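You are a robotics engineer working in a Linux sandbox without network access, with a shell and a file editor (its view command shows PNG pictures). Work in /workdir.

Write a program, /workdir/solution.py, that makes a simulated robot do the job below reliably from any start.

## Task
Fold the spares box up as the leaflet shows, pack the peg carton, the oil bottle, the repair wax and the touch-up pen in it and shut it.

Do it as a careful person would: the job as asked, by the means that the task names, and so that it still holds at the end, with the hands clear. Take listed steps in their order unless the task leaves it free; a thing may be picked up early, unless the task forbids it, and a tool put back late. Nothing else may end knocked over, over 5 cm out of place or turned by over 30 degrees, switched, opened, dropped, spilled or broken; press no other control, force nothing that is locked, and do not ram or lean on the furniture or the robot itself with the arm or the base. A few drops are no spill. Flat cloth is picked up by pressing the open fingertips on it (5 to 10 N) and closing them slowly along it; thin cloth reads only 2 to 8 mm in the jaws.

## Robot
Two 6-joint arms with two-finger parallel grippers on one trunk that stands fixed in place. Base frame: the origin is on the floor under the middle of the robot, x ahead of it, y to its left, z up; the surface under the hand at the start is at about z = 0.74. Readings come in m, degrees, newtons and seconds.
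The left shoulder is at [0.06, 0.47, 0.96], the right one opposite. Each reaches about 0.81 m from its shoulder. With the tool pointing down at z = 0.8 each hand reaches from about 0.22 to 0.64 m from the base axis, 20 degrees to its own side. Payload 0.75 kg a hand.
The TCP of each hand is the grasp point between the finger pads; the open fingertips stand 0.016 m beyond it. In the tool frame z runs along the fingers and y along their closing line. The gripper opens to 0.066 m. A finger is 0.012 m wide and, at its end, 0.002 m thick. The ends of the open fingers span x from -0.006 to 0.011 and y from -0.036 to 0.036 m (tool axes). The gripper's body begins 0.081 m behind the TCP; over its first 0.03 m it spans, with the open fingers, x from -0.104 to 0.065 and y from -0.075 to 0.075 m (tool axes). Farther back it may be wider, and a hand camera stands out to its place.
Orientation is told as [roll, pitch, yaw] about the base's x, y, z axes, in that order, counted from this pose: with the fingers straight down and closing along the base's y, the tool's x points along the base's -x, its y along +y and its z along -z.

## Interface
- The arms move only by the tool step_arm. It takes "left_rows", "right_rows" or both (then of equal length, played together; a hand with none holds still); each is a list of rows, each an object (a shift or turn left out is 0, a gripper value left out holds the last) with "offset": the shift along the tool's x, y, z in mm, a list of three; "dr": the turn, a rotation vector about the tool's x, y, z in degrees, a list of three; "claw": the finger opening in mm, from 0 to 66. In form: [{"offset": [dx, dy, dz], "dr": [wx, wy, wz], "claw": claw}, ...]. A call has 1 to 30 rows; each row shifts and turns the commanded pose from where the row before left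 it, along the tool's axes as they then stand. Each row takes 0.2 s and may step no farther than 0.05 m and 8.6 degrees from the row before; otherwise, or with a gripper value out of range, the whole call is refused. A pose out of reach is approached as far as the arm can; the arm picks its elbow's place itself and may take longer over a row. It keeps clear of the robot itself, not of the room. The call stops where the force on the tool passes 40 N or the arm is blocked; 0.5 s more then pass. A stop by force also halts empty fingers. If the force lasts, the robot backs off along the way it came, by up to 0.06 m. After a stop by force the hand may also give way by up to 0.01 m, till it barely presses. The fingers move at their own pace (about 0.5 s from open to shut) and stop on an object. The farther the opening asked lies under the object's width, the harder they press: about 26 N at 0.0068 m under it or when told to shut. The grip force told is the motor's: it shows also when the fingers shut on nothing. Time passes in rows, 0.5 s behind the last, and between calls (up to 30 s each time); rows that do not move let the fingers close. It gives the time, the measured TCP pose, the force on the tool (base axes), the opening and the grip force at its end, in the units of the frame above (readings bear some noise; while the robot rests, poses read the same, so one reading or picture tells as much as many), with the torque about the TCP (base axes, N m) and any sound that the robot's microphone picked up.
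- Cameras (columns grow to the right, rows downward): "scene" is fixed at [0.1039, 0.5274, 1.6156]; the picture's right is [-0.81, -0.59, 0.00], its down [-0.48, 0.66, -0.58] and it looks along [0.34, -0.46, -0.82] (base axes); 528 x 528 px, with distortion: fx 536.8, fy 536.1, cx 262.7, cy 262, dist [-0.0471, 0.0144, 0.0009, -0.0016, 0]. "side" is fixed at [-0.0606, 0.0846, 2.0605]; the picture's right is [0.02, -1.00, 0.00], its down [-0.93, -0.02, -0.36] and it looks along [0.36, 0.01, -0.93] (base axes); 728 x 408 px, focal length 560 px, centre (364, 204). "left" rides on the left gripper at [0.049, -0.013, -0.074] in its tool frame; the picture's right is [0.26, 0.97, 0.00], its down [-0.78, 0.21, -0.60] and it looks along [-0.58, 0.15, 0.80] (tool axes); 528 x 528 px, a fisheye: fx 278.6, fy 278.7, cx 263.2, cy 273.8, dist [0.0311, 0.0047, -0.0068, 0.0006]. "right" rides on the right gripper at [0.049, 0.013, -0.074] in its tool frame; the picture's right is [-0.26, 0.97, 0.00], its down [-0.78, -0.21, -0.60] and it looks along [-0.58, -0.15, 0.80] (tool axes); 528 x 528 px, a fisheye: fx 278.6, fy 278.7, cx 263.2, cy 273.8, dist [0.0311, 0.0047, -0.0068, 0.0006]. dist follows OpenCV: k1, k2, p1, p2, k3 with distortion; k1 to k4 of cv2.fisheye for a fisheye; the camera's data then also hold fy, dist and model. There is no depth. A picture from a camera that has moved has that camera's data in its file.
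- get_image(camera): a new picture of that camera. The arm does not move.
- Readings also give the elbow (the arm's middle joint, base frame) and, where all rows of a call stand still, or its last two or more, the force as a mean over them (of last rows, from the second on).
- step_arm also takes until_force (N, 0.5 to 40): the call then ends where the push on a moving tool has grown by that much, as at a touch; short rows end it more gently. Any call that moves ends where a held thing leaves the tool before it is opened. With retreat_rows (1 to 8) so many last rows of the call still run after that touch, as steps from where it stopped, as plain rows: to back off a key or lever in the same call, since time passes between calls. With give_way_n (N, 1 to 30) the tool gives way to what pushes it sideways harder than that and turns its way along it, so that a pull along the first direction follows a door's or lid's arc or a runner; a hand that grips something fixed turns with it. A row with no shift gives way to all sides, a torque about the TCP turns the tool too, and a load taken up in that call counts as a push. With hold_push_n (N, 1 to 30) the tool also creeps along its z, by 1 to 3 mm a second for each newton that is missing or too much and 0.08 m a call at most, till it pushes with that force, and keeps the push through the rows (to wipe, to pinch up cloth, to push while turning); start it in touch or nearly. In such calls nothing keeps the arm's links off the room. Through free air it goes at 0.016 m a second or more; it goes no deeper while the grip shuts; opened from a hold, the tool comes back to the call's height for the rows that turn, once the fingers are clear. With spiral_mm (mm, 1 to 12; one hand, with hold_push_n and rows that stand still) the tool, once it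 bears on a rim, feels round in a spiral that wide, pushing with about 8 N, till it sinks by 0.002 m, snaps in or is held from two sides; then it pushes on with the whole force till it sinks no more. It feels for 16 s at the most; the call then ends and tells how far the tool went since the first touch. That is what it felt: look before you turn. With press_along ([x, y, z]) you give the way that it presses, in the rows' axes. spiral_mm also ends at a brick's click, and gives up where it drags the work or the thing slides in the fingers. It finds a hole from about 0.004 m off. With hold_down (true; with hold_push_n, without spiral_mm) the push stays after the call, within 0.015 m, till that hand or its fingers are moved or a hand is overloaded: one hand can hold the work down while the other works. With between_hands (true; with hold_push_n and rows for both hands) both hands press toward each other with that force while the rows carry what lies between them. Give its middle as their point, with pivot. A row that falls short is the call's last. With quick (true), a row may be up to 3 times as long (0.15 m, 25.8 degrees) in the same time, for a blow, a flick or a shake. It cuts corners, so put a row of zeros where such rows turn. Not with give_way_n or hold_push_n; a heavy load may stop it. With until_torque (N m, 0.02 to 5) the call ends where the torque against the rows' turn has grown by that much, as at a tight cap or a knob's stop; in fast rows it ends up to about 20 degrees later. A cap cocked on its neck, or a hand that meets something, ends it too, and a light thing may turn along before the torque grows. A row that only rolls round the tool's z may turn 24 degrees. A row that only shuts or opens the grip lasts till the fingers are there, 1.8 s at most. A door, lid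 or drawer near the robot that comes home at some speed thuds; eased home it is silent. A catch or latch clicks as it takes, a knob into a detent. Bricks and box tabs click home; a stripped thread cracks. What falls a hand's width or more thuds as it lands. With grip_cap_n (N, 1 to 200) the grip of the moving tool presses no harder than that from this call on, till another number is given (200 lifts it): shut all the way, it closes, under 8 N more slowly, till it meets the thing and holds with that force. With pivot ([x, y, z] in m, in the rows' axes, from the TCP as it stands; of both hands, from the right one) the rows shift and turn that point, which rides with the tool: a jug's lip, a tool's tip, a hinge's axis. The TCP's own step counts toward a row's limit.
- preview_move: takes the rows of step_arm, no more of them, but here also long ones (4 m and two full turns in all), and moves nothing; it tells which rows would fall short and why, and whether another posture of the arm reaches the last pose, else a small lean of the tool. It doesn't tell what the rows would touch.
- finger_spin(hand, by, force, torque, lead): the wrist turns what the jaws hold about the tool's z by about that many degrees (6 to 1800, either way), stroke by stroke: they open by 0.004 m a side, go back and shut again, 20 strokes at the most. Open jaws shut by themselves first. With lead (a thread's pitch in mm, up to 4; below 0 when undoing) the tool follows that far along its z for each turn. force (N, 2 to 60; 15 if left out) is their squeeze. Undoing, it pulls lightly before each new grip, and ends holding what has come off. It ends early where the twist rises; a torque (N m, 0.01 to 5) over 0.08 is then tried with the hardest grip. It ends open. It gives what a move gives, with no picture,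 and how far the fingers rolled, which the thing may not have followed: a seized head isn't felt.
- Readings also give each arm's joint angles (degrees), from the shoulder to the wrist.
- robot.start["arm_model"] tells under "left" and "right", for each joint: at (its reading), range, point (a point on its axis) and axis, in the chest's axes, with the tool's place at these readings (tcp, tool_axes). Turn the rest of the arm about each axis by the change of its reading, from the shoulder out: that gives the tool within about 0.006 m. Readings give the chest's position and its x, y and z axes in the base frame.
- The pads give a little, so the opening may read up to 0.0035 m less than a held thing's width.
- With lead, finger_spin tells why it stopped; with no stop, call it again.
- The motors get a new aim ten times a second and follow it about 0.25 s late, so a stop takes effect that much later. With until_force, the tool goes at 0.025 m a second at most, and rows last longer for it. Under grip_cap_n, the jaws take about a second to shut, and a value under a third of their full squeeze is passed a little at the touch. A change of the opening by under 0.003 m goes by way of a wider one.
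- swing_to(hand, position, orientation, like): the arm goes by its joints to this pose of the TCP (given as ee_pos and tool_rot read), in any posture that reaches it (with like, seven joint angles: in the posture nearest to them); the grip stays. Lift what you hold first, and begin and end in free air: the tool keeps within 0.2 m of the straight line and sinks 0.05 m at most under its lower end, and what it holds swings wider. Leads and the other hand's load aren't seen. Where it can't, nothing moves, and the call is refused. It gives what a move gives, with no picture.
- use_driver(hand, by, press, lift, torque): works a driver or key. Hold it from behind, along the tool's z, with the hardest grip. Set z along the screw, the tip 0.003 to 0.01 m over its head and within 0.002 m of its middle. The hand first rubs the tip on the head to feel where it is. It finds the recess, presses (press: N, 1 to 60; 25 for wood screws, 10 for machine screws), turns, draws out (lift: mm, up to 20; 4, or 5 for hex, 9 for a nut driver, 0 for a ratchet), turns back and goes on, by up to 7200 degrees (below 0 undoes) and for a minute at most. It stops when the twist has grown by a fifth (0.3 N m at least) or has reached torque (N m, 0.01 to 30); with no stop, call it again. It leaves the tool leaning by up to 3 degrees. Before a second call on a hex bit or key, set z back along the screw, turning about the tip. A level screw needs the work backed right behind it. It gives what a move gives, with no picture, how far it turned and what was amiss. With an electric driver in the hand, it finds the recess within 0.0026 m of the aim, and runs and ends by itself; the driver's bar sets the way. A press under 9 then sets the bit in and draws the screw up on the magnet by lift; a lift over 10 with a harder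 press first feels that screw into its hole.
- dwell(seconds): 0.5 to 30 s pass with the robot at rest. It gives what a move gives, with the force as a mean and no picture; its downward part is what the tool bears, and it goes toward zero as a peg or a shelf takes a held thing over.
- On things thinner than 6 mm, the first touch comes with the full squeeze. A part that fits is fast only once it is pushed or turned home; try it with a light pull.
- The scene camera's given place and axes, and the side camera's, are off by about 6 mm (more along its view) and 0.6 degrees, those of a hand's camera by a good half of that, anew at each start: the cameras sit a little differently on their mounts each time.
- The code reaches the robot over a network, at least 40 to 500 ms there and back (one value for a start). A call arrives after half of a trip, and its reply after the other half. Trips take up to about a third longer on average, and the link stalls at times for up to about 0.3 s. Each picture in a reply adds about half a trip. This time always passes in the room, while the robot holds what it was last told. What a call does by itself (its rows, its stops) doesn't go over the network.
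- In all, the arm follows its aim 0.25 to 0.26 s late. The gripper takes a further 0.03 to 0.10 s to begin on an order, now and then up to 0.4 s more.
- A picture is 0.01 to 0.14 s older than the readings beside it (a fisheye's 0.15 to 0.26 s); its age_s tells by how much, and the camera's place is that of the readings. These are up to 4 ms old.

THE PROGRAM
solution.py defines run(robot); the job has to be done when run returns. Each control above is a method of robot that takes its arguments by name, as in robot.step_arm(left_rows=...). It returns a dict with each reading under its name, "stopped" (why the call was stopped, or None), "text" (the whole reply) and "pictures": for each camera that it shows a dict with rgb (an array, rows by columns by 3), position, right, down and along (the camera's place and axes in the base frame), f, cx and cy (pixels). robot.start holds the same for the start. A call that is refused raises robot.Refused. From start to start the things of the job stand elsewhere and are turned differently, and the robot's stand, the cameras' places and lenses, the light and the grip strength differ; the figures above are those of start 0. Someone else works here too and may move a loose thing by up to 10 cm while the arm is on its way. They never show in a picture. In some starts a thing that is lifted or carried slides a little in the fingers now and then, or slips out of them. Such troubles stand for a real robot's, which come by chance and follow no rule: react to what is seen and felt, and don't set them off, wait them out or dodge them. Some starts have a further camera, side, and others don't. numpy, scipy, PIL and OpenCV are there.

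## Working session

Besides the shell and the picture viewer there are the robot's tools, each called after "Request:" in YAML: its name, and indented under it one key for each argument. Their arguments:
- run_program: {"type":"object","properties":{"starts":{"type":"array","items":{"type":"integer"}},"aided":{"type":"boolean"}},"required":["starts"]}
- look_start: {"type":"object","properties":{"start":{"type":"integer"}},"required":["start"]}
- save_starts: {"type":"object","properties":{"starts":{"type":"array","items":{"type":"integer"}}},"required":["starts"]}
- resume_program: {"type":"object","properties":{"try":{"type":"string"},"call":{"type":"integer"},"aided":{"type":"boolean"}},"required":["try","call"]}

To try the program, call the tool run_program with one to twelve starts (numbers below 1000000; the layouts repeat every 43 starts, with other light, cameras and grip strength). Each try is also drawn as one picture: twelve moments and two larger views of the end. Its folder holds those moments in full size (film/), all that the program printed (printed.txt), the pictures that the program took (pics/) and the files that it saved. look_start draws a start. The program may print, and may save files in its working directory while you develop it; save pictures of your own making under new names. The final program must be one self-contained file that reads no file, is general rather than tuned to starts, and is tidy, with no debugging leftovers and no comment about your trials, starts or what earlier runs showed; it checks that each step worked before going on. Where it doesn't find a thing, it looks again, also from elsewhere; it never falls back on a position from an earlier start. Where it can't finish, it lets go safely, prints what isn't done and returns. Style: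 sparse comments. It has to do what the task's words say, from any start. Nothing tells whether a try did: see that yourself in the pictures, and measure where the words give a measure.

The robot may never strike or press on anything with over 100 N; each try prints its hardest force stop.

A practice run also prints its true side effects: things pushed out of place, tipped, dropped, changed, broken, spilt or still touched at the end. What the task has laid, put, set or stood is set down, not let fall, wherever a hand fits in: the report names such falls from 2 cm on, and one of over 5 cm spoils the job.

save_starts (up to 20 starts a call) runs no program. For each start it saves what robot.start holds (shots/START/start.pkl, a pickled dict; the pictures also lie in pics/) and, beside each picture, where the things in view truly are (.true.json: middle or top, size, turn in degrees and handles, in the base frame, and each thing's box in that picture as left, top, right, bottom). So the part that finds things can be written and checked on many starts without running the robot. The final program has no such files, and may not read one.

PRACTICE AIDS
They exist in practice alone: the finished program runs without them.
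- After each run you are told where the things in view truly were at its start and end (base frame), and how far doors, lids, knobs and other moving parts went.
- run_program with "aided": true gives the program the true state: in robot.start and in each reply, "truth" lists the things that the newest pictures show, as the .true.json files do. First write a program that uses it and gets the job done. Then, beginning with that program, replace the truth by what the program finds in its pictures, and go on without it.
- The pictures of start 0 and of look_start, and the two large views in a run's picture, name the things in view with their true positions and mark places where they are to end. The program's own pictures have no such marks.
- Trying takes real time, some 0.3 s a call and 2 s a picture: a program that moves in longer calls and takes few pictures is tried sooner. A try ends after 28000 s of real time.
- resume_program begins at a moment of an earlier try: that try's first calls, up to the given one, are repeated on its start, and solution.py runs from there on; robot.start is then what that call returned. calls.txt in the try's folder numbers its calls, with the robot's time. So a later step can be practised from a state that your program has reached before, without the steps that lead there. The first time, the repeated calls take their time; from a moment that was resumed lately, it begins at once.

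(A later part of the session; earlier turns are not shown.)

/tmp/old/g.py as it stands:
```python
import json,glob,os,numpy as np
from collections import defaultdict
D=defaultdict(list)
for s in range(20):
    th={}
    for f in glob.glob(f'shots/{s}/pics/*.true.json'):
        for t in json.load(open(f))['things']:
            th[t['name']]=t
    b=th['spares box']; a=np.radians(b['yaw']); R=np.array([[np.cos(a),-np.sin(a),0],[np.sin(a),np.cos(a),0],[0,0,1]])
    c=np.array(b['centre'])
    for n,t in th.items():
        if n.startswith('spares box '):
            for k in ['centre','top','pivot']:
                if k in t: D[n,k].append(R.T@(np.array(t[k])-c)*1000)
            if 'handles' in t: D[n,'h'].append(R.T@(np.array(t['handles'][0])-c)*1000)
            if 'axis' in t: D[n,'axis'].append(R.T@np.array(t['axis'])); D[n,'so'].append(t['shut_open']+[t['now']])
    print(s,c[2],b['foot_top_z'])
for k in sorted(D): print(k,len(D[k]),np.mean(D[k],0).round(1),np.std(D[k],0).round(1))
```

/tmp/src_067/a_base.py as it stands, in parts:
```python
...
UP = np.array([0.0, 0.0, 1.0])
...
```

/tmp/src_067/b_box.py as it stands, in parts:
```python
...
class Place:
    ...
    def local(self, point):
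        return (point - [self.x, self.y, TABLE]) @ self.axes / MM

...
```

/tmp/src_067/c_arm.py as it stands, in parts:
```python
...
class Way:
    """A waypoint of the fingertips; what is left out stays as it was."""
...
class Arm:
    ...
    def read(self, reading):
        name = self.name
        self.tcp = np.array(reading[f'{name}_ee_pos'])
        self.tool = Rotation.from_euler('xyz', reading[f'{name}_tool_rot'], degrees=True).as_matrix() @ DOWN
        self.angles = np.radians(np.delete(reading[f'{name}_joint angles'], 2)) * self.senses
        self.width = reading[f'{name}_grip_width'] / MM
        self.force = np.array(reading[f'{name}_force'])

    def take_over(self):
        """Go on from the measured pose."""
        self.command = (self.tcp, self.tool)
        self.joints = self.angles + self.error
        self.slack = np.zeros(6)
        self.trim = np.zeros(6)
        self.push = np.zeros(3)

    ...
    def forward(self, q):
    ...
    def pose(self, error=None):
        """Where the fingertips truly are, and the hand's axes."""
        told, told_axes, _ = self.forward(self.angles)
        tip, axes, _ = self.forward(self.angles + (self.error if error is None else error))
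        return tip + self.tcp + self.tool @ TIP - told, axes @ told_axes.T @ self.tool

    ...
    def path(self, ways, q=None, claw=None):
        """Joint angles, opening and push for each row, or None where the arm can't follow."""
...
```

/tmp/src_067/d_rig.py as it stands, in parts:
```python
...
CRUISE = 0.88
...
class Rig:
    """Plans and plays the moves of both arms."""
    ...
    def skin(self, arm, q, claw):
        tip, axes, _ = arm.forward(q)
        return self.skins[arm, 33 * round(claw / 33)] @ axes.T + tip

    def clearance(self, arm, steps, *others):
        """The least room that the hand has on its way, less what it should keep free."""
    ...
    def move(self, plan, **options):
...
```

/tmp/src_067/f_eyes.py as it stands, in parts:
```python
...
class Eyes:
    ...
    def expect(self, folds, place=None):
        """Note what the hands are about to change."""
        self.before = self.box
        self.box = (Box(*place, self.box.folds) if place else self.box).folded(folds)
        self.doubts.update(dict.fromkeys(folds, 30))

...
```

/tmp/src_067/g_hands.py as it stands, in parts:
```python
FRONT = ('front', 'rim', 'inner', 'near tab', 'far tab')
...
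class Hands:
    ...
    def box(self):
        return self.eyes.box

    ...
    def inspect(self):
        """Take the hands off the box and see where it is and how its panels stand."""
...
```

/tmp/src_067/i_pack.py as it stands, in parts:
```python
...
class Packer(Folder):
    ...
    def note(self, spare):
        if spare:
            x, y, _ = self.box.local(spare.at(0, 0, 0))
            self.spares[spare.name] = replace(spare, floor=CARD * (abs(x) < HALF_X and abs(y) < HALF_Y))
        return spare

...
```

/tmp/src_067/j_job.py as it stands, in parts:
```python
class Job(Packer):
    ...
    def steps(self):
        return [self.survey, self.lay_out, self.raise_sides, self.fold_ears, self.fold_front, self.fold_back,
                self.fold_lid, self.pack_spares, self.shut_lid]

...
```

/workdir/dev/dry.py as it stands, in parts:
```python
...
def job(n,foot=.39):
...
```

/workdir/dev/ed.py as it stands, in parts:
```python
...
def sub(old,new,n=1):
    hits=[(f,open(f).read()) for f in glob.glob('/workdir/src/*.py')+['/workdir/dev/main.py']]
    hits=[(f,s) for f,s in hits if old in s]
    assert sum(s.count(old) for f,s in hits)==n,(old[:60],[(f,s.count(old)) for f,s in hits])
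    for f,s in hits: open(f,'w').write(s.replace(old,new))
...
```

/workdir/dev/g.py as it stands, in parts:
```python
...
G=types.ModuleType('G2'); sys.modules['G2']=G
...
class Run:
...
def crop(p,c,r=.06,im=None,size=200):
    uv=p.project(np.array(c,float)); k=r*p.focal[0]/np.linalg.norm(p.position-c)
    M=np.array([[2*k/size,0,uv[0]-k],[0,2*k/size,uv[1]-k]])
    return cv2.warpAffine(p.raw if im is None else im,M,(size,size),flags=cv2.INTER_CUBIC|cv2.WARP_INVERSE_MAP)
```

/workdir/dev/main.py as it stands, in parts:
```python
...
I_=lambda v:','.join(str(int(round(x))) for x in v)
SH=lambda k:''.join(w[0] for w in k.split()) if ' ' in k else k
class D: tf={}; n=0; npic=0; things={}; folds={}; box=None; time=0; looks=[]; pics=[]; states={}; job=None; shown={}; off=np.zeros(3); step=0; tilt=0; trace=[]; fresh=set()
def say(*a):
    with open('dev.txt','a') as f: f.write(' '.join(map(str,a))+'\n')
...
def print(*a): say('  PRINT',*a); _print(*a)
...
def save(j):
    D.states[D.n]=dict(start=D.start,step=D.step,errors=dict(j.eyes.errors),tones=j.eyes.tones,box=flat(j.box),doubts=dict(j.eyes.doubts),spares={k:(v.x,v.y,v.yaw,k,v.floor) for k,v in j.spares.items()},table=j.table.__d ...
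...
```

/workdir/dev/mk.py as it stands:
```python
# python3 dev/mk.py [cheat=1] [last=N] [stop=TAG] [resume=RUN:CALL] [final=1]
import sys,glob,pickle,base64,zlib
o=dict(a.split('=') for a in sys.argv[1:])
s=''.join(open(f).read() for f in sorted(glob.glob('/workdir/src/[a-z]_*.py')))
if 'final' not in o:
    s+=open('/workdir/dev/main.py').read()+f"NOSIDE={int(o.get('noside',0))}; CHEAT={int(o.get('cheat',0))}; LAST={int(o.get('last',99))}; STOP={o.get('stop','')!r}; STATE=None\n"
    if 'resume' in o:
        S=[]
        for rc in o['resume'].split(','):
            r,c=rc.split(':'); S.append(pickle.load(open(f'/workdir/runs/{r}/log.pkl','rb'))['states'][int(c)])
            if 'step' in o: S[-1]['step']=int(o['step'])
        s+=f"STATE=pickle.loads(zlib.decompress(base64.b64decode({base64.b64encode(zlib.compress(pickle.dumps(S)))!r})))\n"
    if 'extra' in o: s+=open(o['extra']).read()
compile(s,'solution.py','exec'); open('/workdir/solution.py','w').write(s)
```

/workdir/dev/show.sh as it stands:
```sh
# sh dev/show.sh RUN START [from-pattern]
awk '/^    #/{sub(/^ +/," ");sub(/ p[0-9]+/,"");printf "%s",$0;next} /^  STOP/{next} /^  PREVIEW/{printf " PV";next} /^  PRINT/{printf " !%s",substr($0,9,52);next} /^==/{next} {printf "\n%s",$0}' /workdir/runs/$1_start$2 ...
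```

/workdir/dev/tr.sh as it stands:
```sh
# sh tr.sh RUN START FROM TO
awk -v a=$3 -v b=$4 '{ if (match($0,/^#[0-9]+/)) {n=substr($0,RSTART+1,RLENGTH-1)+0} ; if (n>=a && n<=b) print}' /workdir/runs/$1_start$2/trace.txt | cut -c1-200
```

```bash
cd /workdir/dev; export OMP_NUM_THREADS=1 OPENBLAS_NUM_THREADS=1; cat > routes.py <<'EOF'
# clearance of every route from the card: python3 routes.py RUN CALL STEP [LAST]
from g import *
import dry
from scipy.spatial import cKDTree
r=Run(sys.argv[1]); j=r.job(int(sys.argv[2]) or min(r.states)); G.print=lambda *a:print('  !',*a)
_route=G.Rig.route; last={}
def route(s,arm,goal,claw,card,*a):
    out=_route(s,arm,goal,claw,card,*a)
    if out[1]:
        st=arm.path(out[0]+out[1]); qs=[arm.joints]+[x[0] for x in st]
        d=[min(card.query(s.skin(arm,a+(b-a)*t,x[1]))[0].min() for t in(.33,.67,1)) for a,b,x in zip(qs,qs[1:],st)]
        last[arm]=(d,len(out[0]),j.box.local(arm.forward(goal)[0]))
    return out
G.Rig.route=route
_begin=G.Rig.begin
def begin(s,arm,*a,**k):
    x=_begin(s,arm,*a,**k); d,f,g=last[arm]
    if os.environ.get('V') or min(d[1:-1]+[1])<float(os.environ.get('M',.015)): print('  ',arm.name[0],'flip'*bool(f),np.round(g).astype(int),' '.join(str(int(min(v,.099)*1e3)) for v in d))
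    return x
G.Rig.begin=begin
at=G.Job.attempt
def attempt(action,*a):
    t=time.time(); print(action.__name__,*[x for x in a if isinstance(x,(str,int))]); x=at(j,action,*a)
    if action.__name__=='roll_front' and not x: j.rig.heard='click'
    return x
j.attempt=attempt; t=time.time()
for st in j.steps()[int(sys.argv[3]):int(sys.argv[4])+1 if len(sys.argv)>4 else 99]: st()
print('cpu',time.time()-t,'sim',j.rig.t)
EOF
V=1 python3 routes.py 070_start98 548 6 6
```

```text
wring near wing
   r  [ -10 -150  125] 33 34 36
   l  [ 5 73 65] 99 99 92 86 80 75 70 66 62 58 55 53 51 50 49 49 49 33 18
   r flip [-100 -211  128] 38 45 51 40 18 17 31 53 72 79 74 74 76 76 79 81 80 79 79 80 82 84 83 80 80 81 82 83 88 73 58 44 32 32 23 16 16
   r flip [ -10 -150  170] 28 32 37 45 46 58 72 86 99 94 91 91 92 92 94 93 91 91 91 91 92 94 91 87 83 82 79 77 77 81 70 52 30 12 13 29 41 44
   l  [-10 150 125] 31 50 49 49 50 51 52 55 58 62 65 70 75 80 86 92 98 99
bend flap
   r  [ -10 -150  170] 54 54 54
   l  [ 5 73 66] 99 96 90 85 79 74 69 65 61 58 55 53 51 50 49 49 48 49 33 18
   r  [   0 -262  156] 41 41 23 16 13 13 14 15 19 21 24 28 34 40 46 54 61 70 78 64 44 27 19
   r  [ -10 -150  170] 1 18 40 35 33 30 29 28 28 27 28 28 28 28 28 28 28 28 28 12 9 30
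   l  [-10 150 125] 31 51 51 51 52 53 54 56 58 61 64 68 72 77 82 87 92 98 99
cpu 3.065652370452881 sim 94.60000000000001
```

```bash
cd /workdir/runs/069_start100/pics; ls | grep png | tail -34 | tr '\n' ' '; echo; tail -95 ../calls.txt | grep -v preview | sed 's/ s step_arm//; s/ s get_image/i/' | tr '\n' ';'; cd /workdir; sh dev/show.sh 070 100 "fold_ear 1 1" | head -9
```

```text
244_left.png 245_right.png 246_scene.png 252_left.png 264_left.png 265_right.png 266_scene.png 272_right.png 284_left.png 285_right.png 286_scene.png 295_left.png 296_right.png 297_scene.png 303_left.png 314_left.png 315_right.png 316_scene.png 322_left.png 340_left.png 341_right.png 342_scene.png 351_left.png 368_left.png 369_right.png 370_scene.png 380_left.png 394_left.png 395_right.png 396_scene.png 405_left.png 419_left.png 420_right.png 421_scene.png 
295 514.9;296 521.4;297 525.0 s dwell;298 528.7;299 531.2;301 533.8;302 535.4 s swing_to;304 538.7;306 543.1;307 543.2i;308 543.3i;309 543.4i;311 548.1;313 555.0;314 556.5 s swing_to;316 560.0;317 562.1;318 562.2i;320 566.7;321 573.3;322 574.7;323 578.4;324 579.2;325 582.1;326 584.3;328 588.9;330 591.8;331 593.3 s swing_to;333 596.5;334 596.5i;335 596.6i;336 596.7i;338 603.5;340 610.3;341 611.9 s swing_to;343 615.3;344 617.4;345 618.6;346 618.6i;348 623.1;349 629.1;350 632.3;351 634.6;353 637.9;354 639.4 s swing_to;356 642.8;358 647.5;359 647.5i;360 647.6i;361 647.7i;363 654.7;365 661.6;366 663.1 s swing_to;368 666.5;369 668.7;370 668.7i;372 673.2;373 679.4;374 682.4;375 684.7;377 687.6;378 689.1 s swing_to;380 692.4;382 697.1;383 697.1i;384 697.2i;385 697.3i;387 700.9;389 703.0;fold_ear 1 1 #236 t414 B397,-142,-1 d0.0,0.5,-0.6 a0.78 fs76/74? ffe82/81
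ease_front #255 t442 B399,-142,-1 d0.7,0.4,0.1 a0.79 front8/8 fs88/85? ffe79/81 fbe75/78
bring 370,-135,-6 #266 t457 B370,-135,-6 d0.4,0.6,0.0 a0.80 ns87/86? nbe80/81
raise_front #284 t491 B373,-138,-7 d-0.2,0.6,0.3 a0.78 front35/34 fs84/82? nbe83/80
crease_rim #309 t535 B374,-138,-8 d-0.3,-0.2,0.1 a0.76 front17/16 rim46/48 inner4/1
roll_front #338 t596 B373,-139,-7 d-0.0,0.1,-0.4 a0.76 front90/90 rim90/81 inner90/98 fs90/89? ffe90/90 ns90/89?
press_front #350 t608 B373,-141,-7 d-1.1,-0.6,-0.5 a0.77 rim90/86 inner90/93
bring 370,-100,-3 #361 t622 B368,-101,-2 d-0.1,-0.3,0.4 a0.77 fbe78/78
pinch_ear 1 -1 #381 t659 B368,-102,-3 d-0.7,0.1,-0.1 a0.76 fbe100/98
```

```bash
cd /workdir/runs/069_start100/pics && python3 - <<'EOF'
from PIL import Image, ImageDraw
W=Image.new('RGB',(1320,4*260))
for r,(l,rr,s) in enumerate(((340,341,342),(368,369,370),(394,395,396),(419,420,421))):
    for c,(f,box) in enumerate(((f'{l}_left',(90,130,440,337)),(f'{rr}_right',(130,110,420,281)),(f'{s}_scene',(110,190,370,344)))):
        i=Image.open(f+'.png').convert('RGB').crop(box).resize((440,260),Image.LANCZOS).point(lambda v:min(255,int(255*(v/255)**.7))); ImageDraw.Draw(i).text((3,3),f,fill=(255,255,0)); W.paste(i,(c*440,r*260))
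W.save('/tmp/m.png')
EOF
cd /workdir; sh dev/tr.sh 070 100 317 330
```

```text
#317 t552 L-11,150,121 aim-11,150,125 w66.0 F-1,1,0|R0,-21,6 aim0,-22,7 w0.0 F0,1,13|B374,-138,-8,0 
#320 t557 L-4,166,73 aim-4,164,77 w0.0 F-1,0,0|R0,-22,5 aim0,-22,7 w0.0 F1,1,13|B374,-138,-8,0 
#321 t564 L-17,65,8 aim-3,66,17 w26.1 F-7,9,8|R-1,-22,5 aim0,-22,7 w0.0 F1,1,14|B374,-138,-8,0 fs90 ffe90 front90 rim97 inner60 ns91 nfe91
#322 t565 L-16,65,8 aim-4,68,12 w26.4 F-6,8,12|R-2,-21,5 aim-1,-21,7 w0.0 F1,1,13|B375,-139,-8,0 
#323 t569 L-16,75,6 aim-6,76,14 w8.7 F-1,0,13|R-2,-18,5 aim-1,-18,7 w0.0 F0,0,12|B375,-142,-9,0 rim77 inner103 ns89
#324 t572 L-8,74,3 aim-6,70,12 w21.9 F-1,2,6|R-2,-19,5 aim-1,-18,7 w0.0 F-2,0,13|B375,-142,-9,0 rim80 inner99
#325 t575 L-9,74,3 aim-4,75,12 w8.7 F1,-3,9|R-1,-20,5 aim0,-20,7 w0.0 F0,0,12|B374,-140,-8,0 click, click
#326 t578 L-3,85,4 aim-1,85,12 w66.0 F3,-7,1|R0,-20,5 aim0,-20,7 w0.0 F0,0,13|B373,-140,-7,0 
#327 t580 L-5,85,66 aim-3,85,75 w66.0 F2,-4,-1|R0,-20,5 aim0,-20,7 w0.0 F0,0,13|B373,-140,-7,0 
#328 t583 L-5,85,66 aim-3,85,75 w66.0 F2,-4,-1|R-1,-21,76 aim0,-20,75 w0.0 F0,0,-1|B373,-140,-7,0 
#330 t586 L-5,86,66 aim-3,85,75 w66.0 F1,-2,0|R132,-65,221 aim133,-65,220 w66.0 F0,1,0|B373,-140,-7,0 
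swing 1.6s 25,5,0,126,-40,19,-10 -> 25,5,0,126,-40,19,-10
```

View /tmp/m.png

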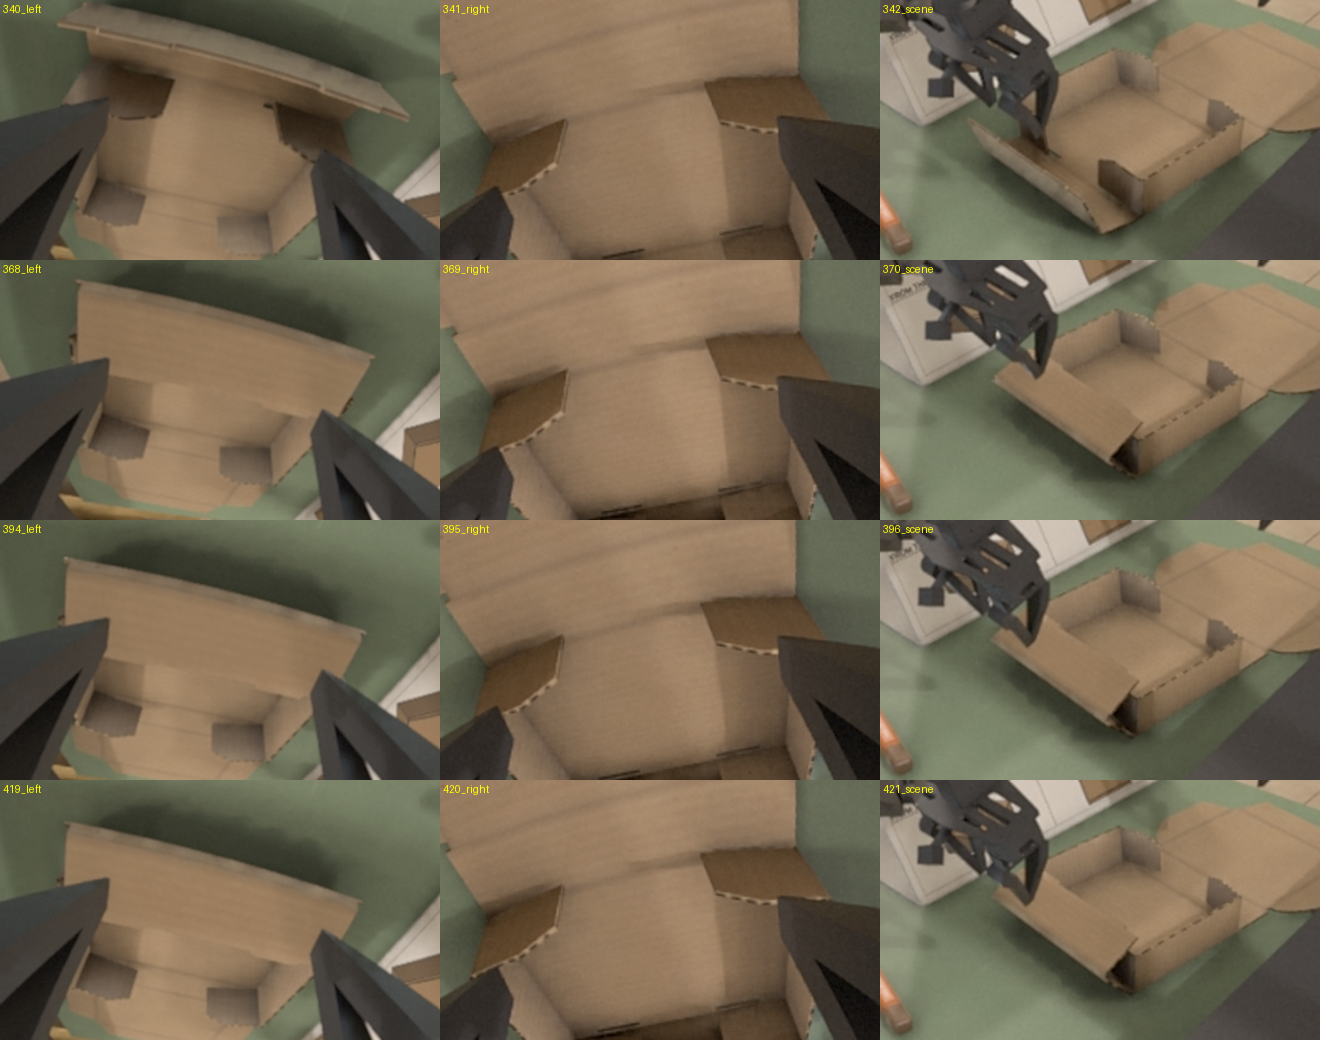

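```bash
cd /workdir; cat > /tmp/x100.py <<'EOF'
_steps2=Job.steps
def steps(self):
    out=_steps2(self)
    def fresh():
        for a in self.rig.arms: a.read(self.rig.robot.r.start); a.take_over()
        self.rig.robot.note(self.rig.robot.r.start)
        self.left.claw=23; self.right.claw=0
        b=Place(*(np.array(D.box)+D.off)); say('at stop',*[I_(b.local(a.pose()[0]))+f' w{a.width:.1f} F{I_(a.force)}' for a in self.rig.arms],{SH(k):round(v) for k,v in D.folds.items()})
        self.eyes.expect(dict.fromkeys(FRONT[:3], 85)); self.inspect()
    return [fresh]+out
Job.steps=steps
EOF
python3 dev/mk.py resume=070_start100:309 last=4 extra=/tmp/x100.py
```

```text
(no output)
```

Request:
resume_program:
  try: "069_start100"
  call: 324
  aided: true

```text
start 100: the program ran to its end; ended at 737 s after 84 calls; force stops 4, the hardest at 40 N; side effects: none; picture: runs/072_start100/film.png
truly, at the start (base frame, m): spares box middle [0.306, -0.127, 0.741], turned -174.0 degrees; peg carton middle [0.26, 0.096, 0.753], turned 6.0 degrees; spares box inside top [0.307, -0.129, 0.743], turned -174.0 degrees; oil bottle middle [0.363, 0.17, 0.753], turned -93.0 degrees; repair wax middle [0.27, 0.174, 0.751], turned -21.0 degrees; touch-up pen middle [0.48, 0.105, 0.748], turned 161.0 degrees; screw-in leg middle [0.35, 0.275, 0.789], turned -90.0 degrees; screw-in leg middle [0.26, 0.275, 0.789], turned -90.0 degrees; screw-in leg middle [0.35, 0.362, 0.789], turned -90.0 degrees; screw-in leg middle [0.26, 0.362, 0.789], turned -90.0 degrees; orange locking pin middle [0.44, 0.315, 0.759], turned -90.0 degrees; orange locking pin middle [0.49, 0.315, 0.759], turned -90.0 degrees; orange locking pin middle [0.44, 0.365, 0.759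], turned -90.0 degrees; spares box back wall middle [0.317, -0.228, 0.741], turned to -0.0 degrees (shut 90.0, open 0.0); orange locking pin middle [0.49, 0.365, 0.759], turned -90.0 degrees; spares box left side middle [0.421, -0.115, 0.741], turned to 0.0 degrees (shut 90.0, open 0.0)
truly, at the end (base frame, m): spares box middle [0.386, -0.153, 0.741], turned 168.0 degrees; peg carton middle [0.26, 0.096, 0.753], turned 6.0 degrees; spares box inside top [0.385, -0.155, 0.743], turned 168.0 degrees; oil bottle middle [0.363, 0.17, 0.753], turned -93.0 degrees; repair wax middle [0.27, 0.174, 0.751], turned -21.0 degrees; touch-up pen middle [0.48, 0.105, 0.748], turned 161.0 degrees; spares box inner wall middle [0.403, -0.071, 0.793], turned to 54.5 degrees (shut 90.0, open 0.0); spares box wall top middle [0.407, -0.048, 0.781], turned to 55.9 degrees (shut 90.0, open 0.0); spares box front wall middle [0.404, -0.063, 0.76], turned to 49.5 degrees (shut 90.0, open 0.0); spares box right back ear middle [0.305, -0.216, 0.767], turned to 79.7 degrees (shut 90.0, open 0.0); spares box right front ear middle [0.338, -0.069, 0.767], turned to 90.5 degrees (shut 90.0, open 0.0); spares box left front ear middle [0.464, -0.091, 0.768], turned to 83.3 degrees (shut 90.0, open 0.0); spares box lid middle [0.347, -0.345, 0.742], turned to -0.1 degrees (shut 90.0, open 0.0); spares box left back ear middle [0.436, -0.244, 0.767], turned to 77.3 degrees (shut 90.0, open 0.0); spares box back wall middle [0.366, -0.252, 0.742], turned to 0.1 degrees (shut 90.0, open 0.0); spares box right lid wing middle [0.243, -0.327, 0.742], turned to 1.0 degrees (shut 90.0, open 0.0)
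truly, parts that move: spares box back wall turns from 90 (shut) to 0 (open) degrees: -0 at the start, -1.2 to 8.1 on the way, 0.1 at the end; spares box left side turns from 90 (shut) to 0 (open) degrees: 0 at the start, 0 to 143.4 on the way, 85.5 at the end; spares box lid turns from 90 (shut) to 0 (open) degrees: 0 at the start, -0.1 to 0.1 on the way, -0.1 at the end; spares box left back ear turns from 90 (shut) to 0 (open) degrees: 0 at the start, -20.3 to 135.1 on the way, 77.3 at the end; spares box left lid wing turns from 90 (shut) to 0 (open) degrees: 0 at the start, 0 to 1.4 on the way, 1.1 at the end; spares box right back ear turns from 90 (shut) to 0 (open) degrees: 0 at the start, -23.9 to 140.4 on the way, 79.7 at the end; spares box left front ear turns from 90 (shut) to 0 (open) degrees: -0 at the start, -20.3 to 138.4 on the way, 83.3 at the end; spares box front wall turns from 90 (shut) to 0 (open) degrees: -0 at the start, -0.1 to 89.2 on the way, 49.5 at the end
roll_front: stopped in row 30 (left hand): the force on the tool passed its limit at 40 N (the readings are from after the stop); the commanded pose is now the measured one
roll_front: stopped in row 3 (left hand): the force on the tool passed its limit at 40 N (the readings are from after the stop); the commanded pose is now the measured one
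roll_front: stopped in row 30 (left hand): the force on the tool passed its limit at 40 N (the readings are from after the stop); the commanded pose is now the measured one
Stopped: the tabs did not click home. Not done: fold front
```

```bash
cd /workdir; sh dev/show.sh 072 100; grep -v swing runs/072_start100/trace.txt | cut -c1-170 | head -60
```

```text
at stop -16,73,3 w22.5 F0,-3,5 21,-30,2 w0.0 F-1,-1,5 {'back': 0, 'fs': 89, 'lid': 0, 'fbe': 77, 'fw': 1, 'nbe': 80, 'ffe': 90, 'front': 89, 'rim': 72, 'inner': 101, 'flap': 0, 'ns': 89, 'nfe': 90, 'nw': 1} #32
roll_front !roll_front: stopped in row 30 (left hand): the force #346 t645 B375,-141,-9 d0.3,0.1,-0.2 a0.78 front50/51 rim74/56 inner31/52
roll_front !roll_front: stopped in row 3 (left hand): the force  #365 t686 B378,-149,-11 d0.0,0.3,-0.0 a0.77 front47/47 rim25/56 inner85/55 ffe75/83
roll_front !roll_front: stopped in row 30 (left hand): the force #389 t731 B382,-152,-11 d0.1,-0.0,0.2 a0.77 front49/50 rim28/56 inner82/54 ffe79/83 !Stopped: the tabs did not click home. Not done: fold
END t736 cpu22 back0 fs86 lid-0 fbe77 fw1 nbe80 ffe83 front50 rim56 inner54 flap0 ns87 nfe90 nw1

#310 t581 L-14,72,80 aim-16,73,75 w23.1 F1,-3,0|R21,-30,3 aim22,-30,3 w0.0 F-1,0,1|B373,-140,-9,0 fs86 fbe77 nbe80 ffe84 front51 rim56 inner55 ns87 nfe88
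#311 t584 L-14,72,80 aim-16,73,75 w23.1 F1,-2,0|R24,-28,83 aim21,-30,75 w0.0 F-1,0,0|B373,-140,-9,0 
#313 t588 L-11,151,132 aim-13,152,125 w66.0 F2,-2,0|R25,-28,83 aim21,-30,75 w0.0 F0,0,0|B373,-140,-9,0 
#315 t591 L-11,151,132 aim-13,152,125 w66.0 F1,-2,0|R108,-44,204 aim106,-43,196 w65.7 F0,0,0|B373,-140,-9,0 
#316 t593 L-11,151,132 aim-13,152,125 w66.0 F0,0,0|R86,-158,113 aim83,-160,108 w65.7 F0,0,1|B373,-140,-9,0 
#318 t596 L-11,151,132 aim-13,152,125 w66.0 F1,0,-1|R-6,-147,128 aim-7,-148,125 w65.7 F-1,0,0|B373,-140,-9,0 
roll_front
#323 t602 L-12,151,130 aim-11,150,125 w66.0 F1,-1,0|R-5,-147,128 aim-7,-148,125 w65.7 F-1,0,1|B373,-140,-9,0 
#325 t608 L-11,150,130 aim-11,150,125 w66.0 F0,-1,-1|R79,-159,103 aim81,-159,107 w0.0 F0,0,-2|B373,-140,-9,0 
#326 t610 L-11,150,130 aim-11,150,125 w66.0 F2,-1,0|R107,-43,191 aim107,-43,195 w0.0 F1,1,0|B373,-140,-9,0 
#328 t613 L-11,150,130 aim-11,150,125 w66.0 F0,-1,0|R20,-30,35 aim20,-30,35 w0.0 F-2,0,-1|B373,-140,-9,0 
#329 t615 L-9,150,130 aim-8,150,125 w66.0 F0,-1,0|R20,-31,3 aim20,-30,5 w0.0 F1,1,10|B373,-140,-8,0 
#330 t616 L-9,150,130 aim-8,150,125 w66.0 F1,-1,0|R20,-31,2 aim20,-30,5 w0.0 F3,3,14|B373,-140,-8,0 
#333 t621 L-4,163,83 aim-4,164,77 w0.0 F0,-1,0|R21,-31,2 aim20,-30,5 w0.0 F2,3,15|B373,-140,-9,0 
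#334 t628 L-5,58,52 aim-5,58,52 w34.8 F1,-2,2|R20,-31,3 aim21,-31,2 w0.0 F-1,-2,4|B374,-142,-9,0 fs90 ffe88 front60 rim68 inner51 ns90 nfe92
#335 t630 L-1,62,78 aim-5,58,75 w58.5 F2,-6,0|R21,-30,3 aim21,-31,2 w0.0 F-1,0,3|B374,-142,-9,0 fs86 ffe84 front51 rim56 inner52 ns87 nfe90
#336 t633 L-1,62,77 aim-5,58,75 w58.5 F3,-5,0|R22,-30,80 aim21,-30,75 w0.0 F0,0,0|B374,-142,-9,0 
#338 t638 L-9,156,126 aim-12,151,125 w66.0 F-1,1,-1|R23,-29,80 aim21,-30,75 w0.0 F0,0,0|B374,-142,-9,0 
#340 t640 L-9,156,127 aim-12,151,125 w66.0 F-1,0,-2|R106,-43,205 aim103,-43,196 w65.7 F1,-1,1|B374,-142,-9,0 
#341 t642 L-9,156,127 aim-12,151,125 w66.0 F0,0,0|R84,-158,114 aim81,-161,109 w65.7 F0,0,0|B374,-142,-9,0 
#343 t645 L-9,156,127 aim-12,151,125 w66.0 F0,0,0|R-9,-150,127 aim-10,-149,125 w65.7 F-2,-1,-1|B374,-142,-9,0 
roll_front
#348 t652 L-7,151,128 aim-9,150,125 w66.0 F2,-2,1|R-9,-149,128 aim-10,-149,125 w65.7 F-2,0,0|B374,-142,-9,0 
#350 t659 L-7,151,127 aim-9,150,125 w66.0 F3,-2,-1|R0,-20,34 aim0,-21,37 w0.0 F1,0,-1|B374,-142,-9,0 
#351 t661 L-7,151,127 aim-9,150,125 w66.0 F2,-2,-1|R1,-21,6 aim0,-21,7 w0.0 F1,1,15|B374,-142,-9,0 
#354 t665 L-4,166,79 aim-2,165,77 w0.0 F0,-1,-2|R1,-22,6 aim0,-21,7 w0.0 F1,1,14|B374,-142,-9,0 
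#355 t672 L-6,66,51 aim-7,73,17 w25.2 F-12,15,30|R-3,-16,6 aim-4,-15,7 w0.0 F2,0,14|B377,-149,-10,0 fs90 ffe108 front62 rim71 inner47 ns90 nfe115
#356 t673 L-7,65,52 aim-7,65,53 w25.5 F-2,4,1|R-4,-15,6 aim-4,-15,6 w0.0 F0,1,0|B378,-150,-11,0 ffe88 front58 rim67 inner51 nfe97
#357 t676 L-5,63,75 aim-7,65,75 w49.8 F3,-4,0|R-4,-15,6 aim-4,-15,6 w0.0 F0,0,1|B378,-150,-11,0 fs86 ffe83 front47 rim56 inner55 ns87 nfe90
#358 t678 L-6,65,72 aim-7,65,75 w49.8 F-1,1,0|R1,-14,80 aim-4,-15,75 w0.0 F0,1,0|B378,-150,-11,0 
#360 t682 L-5,65,73 aim-7,65,75 w49.8 F0,0,-1|R-7,-143,131 aim-10,-144,125 w66.0 F0,-1,0|B378,-150,-11,0 
#362 t686 L-17,157,124 aim-19,156,125 w65.7 F-1,0,-2|R-7,-143,131 aim-10,-144,125 w66.0 F0,0,1|B378,-150,-11,0 
roll_front
#367 t690 L-7,150,126 aim-10,150,125 w65.7 F0,-2,0|R-7,-143,131 aim-10,-144,125 w66.0 F-1,-1,1|B378,-150,-11,0 
#369 t694 L-7,150,126 aim-10,150,125 w65.7 F0,0,0|R151,-145,149 aim152,-146,149 w0.0 F0,1,-1|B378,-150,-11,0 
#370 t695 L-7,150,127 aim-10,150,125 w65.7 F0,-1,-1|R121,-17,209 aim120,-15,210 w0.0 F-1,-1,1|B378,-150,-11,0 
#372 t699 L-7,150,127 aim-10,150,125 w65.7 F-1,-1,0|R-7,-26,30 aim-5,-25,34 w0.0 F-1,0,-2|B378,-150,-11,0 
#373 t701 L-8,150,127 aim-11,150,125 w65.7 F0,0,0|R-7,-25,2 aim-6,-25,4 w0.0 F0,1,16|B379,-150,-11,0 
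#376 t706 L-2,160,82 aim-4,165,78 w0.0 F0,-1,-1|R-7,-25,2 aim-6,-25,4 w0.0 F2,3,14|B379,-150,-11,0 
#377 t712 L-2,59,53 aim-2,58,53 w26.7 F-2,-2,5|R-6,-24,2 aim-6,-25,2 w0.0 F-2,-3,10|B380,-153,-12,0 fs90 ffe95 front58 rim65 ns89 nfe101
#378 t715 L2,59,76 aim-3,57,75 w51.3 F2,-4,0|R-7,-25,2 aim-6,-26,2 w0.0 F-1,-1,4|B381,-152,-12,0 fs86 ffe83 front50 rim56 ns87 nfe90
#379 t718 L2,60,75 aim-3,57,75 w51.3 F2,-5,0|R-5,-24,80 aim-7,-25,75 w0.0 F-1,0,-1|B381,-152,-12,0 
#381 t721 L2,60,76 aim-3,57,75 w51.3 F2,-4,-1|R145,-74,214 aim144,-71,207 w65.7 F0,1,-1|B381,-152,-12,0 
#382 t723 L2,60,76 aim-3,57,75 w51.3 F2,-4,0|R160,-205,149 aim159,-205,147 w65.7 F-1,0,-1|B381,-152,-12,0 
#384 t726 L2,60,76 aim-3,57,75 w51.3 F1,-3,-1|R-13,-149,122 aim-10,-149,125 w65.7 F0,0,0|B381,-152,-12,0 
#386 t731 L-12,158,123 aim-15,151,125 w66.0 F-2,1,0|R-12,-149,122 aim-10,-149,125 w65.7 F0,1,0|B381,-152,-12,0 
#391 t734 L-8,164,213 aim-10,160,215 w66.0 F3,-4,1|R-12,-149,123 aim-10,-149,125 w65.7 F1,1,0|B381,-152,-12,0 
#393 t736 L-8,164,214 aim-10,160,215 w66.0 F1,-2,0|R-10,-161,217 aim-9,-160,215 w65.7 F-1,-1,1|B381,-152,-12,0 
```

```bash
cd /workdir; sh dev/tr.sh 070 40 62 72; cat dev/ed.py; cat src/i_pack.py
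```

```text
#63 t103 L0,139,34 aim0,140,36 w0.0 F2,-1,-1|R98,-162,184 aim97,-162,180 w66.1 F0,0,0|B325,-129,-26,0 
#64 t106 L2,141,5 aim0,140,6 w0.0 F3,-5,7|R98,-162,184 aim97,-162,180 w66.1 F0,0,0|B325,-129,-26,0 
#66 t109 L2,141,5 aim0,140,6 w0.0 F3,-5,6|R73,-150,32 aim75,-150,33 w0.0 F0,0,-1|B325,-129,-26,0 
#67 t111 L1,141,5 aim0,140,6 w0.0 F0,-2,7|R73,-150,1 aim75,-150,3 w0.0 F1,0,0|B325,-129,-26,0 
#68 t113 L1,141,5 aim0,140,6 w0.0 F2,-2,6|R73,-149,1 aim75,-150,3 w0.0 F0,-1,5|B325,-129,-26,0 
#69 t115 L-2,141,5 aim-2,141,5 w0.0 F1,0,1|R72,-150,1 aim72,-150,1 w0.3 F3,1,2|B365,-130,-15,0 
#70 t118 L-2,140,76 aim-2,141,75 w0.0 F2,-1,-2|R72,-150,1 aim72,-150,1 w0.0 F3,1,1|B365,-130,-15,0 
#71 t120 L-3,140,76 aim-2,141,75 w0.0 F1,-1,-1|R71,-152,76 aim72,-150,75 w0.0 F-2,-1,-1|B365,-130,-15,0 
import glob
def sub(old,new,n=1):
    hits=[(f,open(f).read()) for f in glob.glob('/workdir/src/*.py')+['/workdir/dev/main.py']]
    hits=[(f,s) for f,s in hits if old in s]
    assert sum(s.count(old) for f,s in hits)==n,(old[:60],[(f,s.count(old)) for f,s in hits])
    for f,s in hits: open(f,'w').write(s.replace(old,new))
def method(name,new,file=None):
    import re
    hits=[]
    for f in glob.glob(f'/workdir/src/{file or ""}*.py'):
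        s=open(f).read()
        for m in re.finditer(r'^( *)def '+name+r'\(.*\n(?:(?:\1 .*)?\n)*',s,re.M): hits.append((f,s,m))
    assert len(hits)==1,(name,[h[0] for h in hits])
    f,s,m=hits[0]; tail=m.group(0)[len(m.group(0).rstrip('\n')):]
    open(f,'w').write(s[:m.start()]+(new.strip('\n')+tail if new else '')+s[m.end():])


# Where the hands look from: x, y, z, lean, tilt, spin.
TOURS = {
    'right': [(0.33, -0.25, 0.97, 0, 0, -90), (0.38, -0.06, 0.95, 20, 0, -90), (0.45, -0.25, 0.87, 0, -10, -90),
              (0.30, -0.15, 0.86, 20, 0, -45), (0.42, -0.10, 0.85, 40, 0, 0), (0.34, -0.15, 0.87, 10, -10, 60),
              (0.35, -0.26, 0.85, 0, 0, 0), (0.40, -0.20, 0.87, 50, -10, -60), (0.34, -0.32, 0.92, 10, 0, -30)],
    'left': [(0.33, 0.25, 0.98, 0, 0, 90), (0.47, 0.22, 0.95, 0, -5, 90), (0.45, 0.05, 0.92, 20, -10, 90),
             (0.28, 0.08, 0.91, 10, 0, 90), (0.33, -0.05, 0.86, 30, 0, 45), (0.42, -0.08, 0.85, 45, -10, 0),
             (0.32, -0.02, 0.86, 15, 0, 0), (0.38, -0.02, 0.87, 15, -20, -60), (0.36, 0.12, 0.93, 0, -10, -90),
             (0.36, 0.18, 0.94, 10, 0, 0)],
}
# The carton comes last: the fingers that set it down push its neighbours toward free room.
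SLOTS = {'repair wax': (4, -46), 'oil bottle': (-48, 0), 'touch-up pen': (56, -2), 'peg carton': (8, 17)}


class Packer(Folder):
    """Finding and moving the spares."""

    def tour(self, arm):
        for *spot, lean, tilt, spin in TOURS[arm.name]:
            try:
                self.begin(arm, [[Way(np.array(spot), self.box.axes.T @ self.hand(arm, lean, tilt, spin), OPEN)]])
            except NoRoom:
                continue
            yield self.eyes.picture(arm.name)

    def mind(self, *but):
        """Tell the planner what stands on the table."""
        spares = [(cKDTree(spare.points()), 0.002 if spare.floor else 0.008)
                  for name, spare in self.spares.items() if name not in but]
        self.rig.obstacles = [(self.table.clutter, 0.012), *spares]

    def search(self, *names):
        """Look for spares all over the table, from one place after another."""
        pictures = []
        for picture in self.tour(self.left):
            pictures.append(picture)
            if len(pictures) == 1:
                pictures += [self.eyes.picture(name) for name in (*self.eyes.fixed, 'right')]
                continue
            names = [name for name in names
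                     if not self.note(find_spare(pictures, name, self.table.free, self.spares.get(name)))]
            if not names:
                return self.mind()
        raise Failed(f'the {names[0]} is nowhere to be seen')

    def note(self, spare):
        if spare:
            x, y, _ = self.box.local(spare.at(0, 0, 0))
            self.spares[spare.name] = replace(spare, floor=CARD * (abs(x) < HALF_X and abs(y) < HALF_Y))
        return spare

    def sighted(self, spare, picture=None):
        """Note where the left hand sees a spare that should lie under it."""
        around = self.table.free & (norm(CELLS - spare.at(0, 0, 0)) < 0.13)
        return self.note(find_spare([picture or self.eyes.picture('left')], spare.name, around, spare))

    def peer(self):
        """Look down into the box and note how the spares lie in it."""
        poses = [self.hand(self.left, lean, -8, spin) for lean in (12, 0, 24) for spin in (0, 180, 90)]
        views = [[Way(self.box.at(0, 0, 25) - axes @ [0.025, -0.013, 0.12], axes, OPEN)] for axes in poses]
        self.make_way(self.right, AFAR)
        self.begin(self.left, views)
        picture = self.eyes.glance(self.left)
        lost = [name for name, spare in self.spares.items() if spare.floor and not self.sighted(spare, picture)]
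        if lost:
            self.search(*lost)

    def grasp(self, spare, lean, tilt, spin, claw, lift=0.0):
        axes = spare.axes @ rz(spin) @ ry(lean) @ rx(tilt) @ DOWN
        _, width, height = SIZES[spare.name]
        low = height / 2 - 7 + abs(sin(lean)) * 5.5 + abs(sin(tilt)) * width / 2
        middle = height / 2 + 1
        tip = spare.at(0, 0, spare.floor + middle + lift) + axes[:, 2] / axes[2, 2] * (low - middle) * MM
        return Way(tip, axes, claw, pace=12)

    def grasps(self, spare):
        """The ways to take hold of a spare where it lies, the upright ones first."""
        spins = range(0, 360, 30 if spare.name == 'repair wax' else 180)
        holds = itertools.product((0, 12, -12, 24, -24, 32, -32), (0, 10, -10, 20, -20), spins)
        for hold in sorted(holds, key=lambda hold: abs(hold[0]) + 3 * abs(hold[1])):
            for play in (24, 13):
                claw = min(SIZES[spare.name][1] + play, OPEN)
                ways = [self.grasp(spare, *hold, claw, 45), self.grasp(spare, *hold, claw)]
                if any(room > -0.004 for room, _, _ in self.rig.options(self.left, [ways], self.box.raised())):
                    yield hold, ways
                    break

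    def transfers(self, spare, hold, take, goals, lift):
        """Plans to carry a spare. In the box it touches down where there is most room, and slides to its place."""
        L, width, (lean, _, spin) = self.left, SIZES[spare.name][1], hold
        for goal, flip in itertools.product(goals, (0, 180)):
            def there(height, claw=None, short=0):
                place = goal.moved(*self.box.axes[:2, 1] * short, 0) if goal.floor else goal
                return self.grasp(place, lean, 0, flip, claw, height)
            up, over = self.grasp(spare, *hold, None, lift), replace(there(lift, None, 8), pace=18)
            for carry in ([replace(up, at=(up.at + over.at) / 2, pace=18), over], [over]):
                ways = [*take, Way(claw=width, rows=5), up, *carry, there(30, None, 8),
                        replace(there(4, None, 8), pace=7), replace(there(2), pace=4),
                        replace(there(0), push=-4 * UP, rows=2), Way(claw=width + 6, rows=4), there(55)]
                steps = next((option[2] for option in self.rig.options(L, [ways]) if option[0] > -0.004), None)
                if steps and self.load_room(spare, take[-1], steps[len(L.path(take, steps[0][0])):]) > 0.004:
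                    yield goal.moved(0, 0, flip - spin), ways

    def load_room(self, spare, grasp, steps):
        load = (spare.points() - grasp.at) @ grasp.axes
        poses = [self.left.forward(q) for q, _, _ in steps[10:]]
        return min(self.table.clutter.query(load @ axes.T + tip)[0].min() for tip, axes, _ in poses)

    def reach_for(self, spare, goals, lift):
        """Bring the left hand over a spare, and return the goal it can be carried to and the rest of the plan."""
        for hold, take in self.grasps(spare):
            for goal, ways in itertools.islice(self.transfers(spare, hold, take, goals, lift), 1):
                with suppress(NoRoom):
                    return goal, self.begin(self.left, [ways])
        raise NoRoom(f'the left hand has no way to carry the {spare.name}')

    def transfer(self, name, goals, lift):
        """Pick a spare up and set it down at one of the goals, or back where it was if the carrying is stopped."""
        L = self.left
        for _ in range(5):
            self.mind(name)
            spare = self.spares[name]
            goal, ways = self.reach_for(spare, goals, lift)
            self.settle(L)
            seen = self.sighted(spare)
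            if not seen:
                self.search(name)
            elif np.percentile(cKDTree(spare.points()).query(seen.points())[0], 95) < 0.005:
                break
        else:
            raise Failed(f'the {name} is not where it seemed')
        self.move({L: [replace(ways[0], at=ways[0].at + seen.at(0, 0, 0) - spare.at(0, 0, 0)), Way(claw=0, rows=5)]})
        if L.width < 8:
            raise Failed(f'the fingers missed the {name}')
        try:
            self.move({L: ways[2:-5]})
        except Failed:
            if L.width > SIZES[name][1] - 6:
                self.move({L: [Way(np.r_[L.aim()[0][:2], ways[2].at[2]]), ways[2], replace(ways[0], claw=0)]})
            raise
        self.settle(L)
        self.move({L: ways[-5:]})
        self.note(goal)
        self.mind()

    def settle(self, arm):
        self.rig.correct(arm)
        self.move({arm: [Way()]})

    def packed(self, name):
        """Whether a spare lies clear of the wings and the flap, and not on one that went in before it."""
        if not self.spares[name].floor:
            return False
        points = self.box.local(self.spares[name].points())[:, :2]
        under = [cKDTree(self.box.local(self.spares[other].points())[:, :2])
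                 for other in itertools.takewhile(name.__ne__, SLOTS)]
        return (np.all(points > (-82, -82)) and np.all(points < (82, 58))
                and all(np.mean(tree.query(points)[0] < 2.5) < 0.08 for tree in under))

    def pack(self, name):
        self.make_way(self.right, AFAR)
        self.transfer(name, [Spare(*self.box.at(*SLOTS[name], 0)[:2], self.box.yaw + 90, name, CARD)], WALL + 15)
        self.peer()

    def set_aside(self, name, zone):
        """Move a spare to the nearest free place outside the zone."""
        spare, goals = self.spares[name], []
        others = cKDTree(np.vstack([other.points() for other in self.spares.values() if other is not spare]))
        spots = CELLS[::3, ::3][self.table.free[::3, ::3]]
        spots = spots[(spots[:, 0] > self.table.near + 0.06) & (norm((spots - self.left.shoulder)[:, :2]) < 0.61)]
        for spot, yaw in itertools.product(spots[spots[:, 1] < 0.35], (0, 45, 90, 135)):
            goal = Spare(*spot[:2], yaw, name)
            points = goal.points()[::2]
            room = min(tree.query(points)[0].min() - margin
                       for tree, margin in ((zone, 0.014), (others, 0.018), (self.table.clutter, 0.018)))
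            if room > 0:
                goals.append((norm(spot - spare.at(0, 0, 0)) - 8 * min(room, 0.02), goal))
        self.transfer(name, [goal for _, goal in sorted(goals, key=lambda option: option[0])[:20]], 40)
        if not self.sighted(self.spares[name]):
            self.search(name)
```

```bash
cd /workdir/dev; export OMP_NUM_THREADS=1 OPENBLAS_NUM_THREADS=1; (M=0.02 python3 routes.py 070_start98 0 1 > /tmp/routes_old.txt 2>&1); python3 - <<'EOF'
from ed import sub, method
sub("""CRUISE = 0.88
""","""CRUISE, BERTH = 0.88, 0.028
""")
sub("best, others = (-0.006, [], []), (","best, others = (-np.inf, [], []), (")
sub("""            low = min(self.skin(arm, q, opening)[:, 2].min() for q, opening, _ in arm.path(across, first))
            room = min(self.clearance(arm, steps[1:-1], *others), low - CRUISE + 0.055)
            best = max(best, (room, ways[:len(flip)], ways[len(flip):]), key=lambda option: option[0])
            if room > 0:
                break
""","""            crossing = arm.path([replace(way, pace=16) for way in across], first)
            passed = np.vstack([self.skin(arm, q, opening) for q, opening, _ in crossing])
            room = min(self.clearance(arm, steps[1:-1], *others), passed[:, 2].min() - CRUISE + 0.055, 0)
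            worth = room + min(card.query(passed, distance_upper_bound=BERTH)[0].min() - BERTH, 0) / 4
            if room > -0.006:
                best = max(best, (worth, ways[:len(flip)], ways[len(flip):]), key=lambda option: option[0])
            if worth == 0:
                break
""")
sub("""        stages = [(165, 75, 0, 30, 0, 0), (160, 42, 0, 30, 0, 0), (135, 43, 0, 30, -2, 1), (106, 59, 0, 28, -3, 0),
                  (77, 65, 20, 22, -4, -2), (54, 59, 46, 12, -3, -5), (43, 49, 46, 6, -2, -9), (45, 38, 44, 3, 0, -11),
                  (50, 27, 30, 2, 0, -11), (54, 18, 25, 1, 0, -10), (56, 10, 23, 0, 0, -7), (73.5, 11, 0, 0, 0, 0)]
""","""        stages = [(165, 75, 0, 30, 0, 0), (160, 42, 0, 30, 0, 0), (135, 43, 0, 30, -2, 1), (106, 59, 0, 28, -3, 0),
                  (77, 65, 20, 22, -4, -2), (54, 59, 46, 12, -3, -5), (43, 49, 46, 6, -2, -9), (45, 38, 44, 3, 0, -11)]
        if self.box.folds['rim'] + self.box.folds['inner'] > 85:
            # The inner wall lies on the ears already, so the outer finger has to stand the front wall up.
            stages = [(85, 100, 66, 36, 0, 0), (78, 67, 66, 36, 0, 0), (50, 67, 66, 36, -2, 0), (27, 66, 66, 36, -3, 0),
                      (38, 50, 46, 22, -3, 0), (43, 38, 38, 12, -2, -6)]
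        stages += [(50, 27, 30, 2, 0, -11), (54, 18, 25, 1, 0, -10), (56, 10, 23, 0, 0, -7), (73.5, 11, 0, 0, 0, 0)]
""")
sub("self.move({L: [replace(ways[-1], at=None, push=(0, 0, 0)), ways[-1]]})",
    "self.move({L: [Way(push=-3 * UP, rows=3), replace(ways[-1], at=None, push=(0, 0, 0)), ways[-1]]})")
EOF
(M=0.02 python3 routes.py 070_start98 0 1 > /tmp/routes_new.txt 2>&1); grep -c "^   [lr]" /tmp/routes_old.txt /tmp/routes_new.txt; tail -1 /tmp/routes_old.txt; grep -B1 "^   [lr]\|cpu\|!" /tmp/routes_new.txt | grep -v "^--" | cut -c1-170
```

```text
/tmp/routes_old.txt:16
/tmp/routes_new.txt:5
cpu 42.0135383605957 sim 1105.3999999999992
pack repair wax
   r  [ -10 -270  125] 28 13 17 33 55 78 99 99 81 60 39
pack oil bottle
   r  [ -10 -270  125] 34 17 13 18 33 55 78 99 99 81 60 39
pack touch-up pen
   r  [ -10 -270  125] 34 17 13 18 33 55 78 99 99 81 60 39
pack peg carton
   r  [ -10 -270  125] 34 17 13 18 33 55 78 99 99 81 60 39
shut
   r  [   0 -245   88] 28 13 17 28 32 37 43 50 59 69 80 94 81 58 39 28
cpu 45.00824975967407 sim 1110.9999999999989
```

```bash
cd /workdir; python3 dev/mk.py resume=070_start100:309 last=4 extra=/tmp/x100.py
```

```text
(no output)
```

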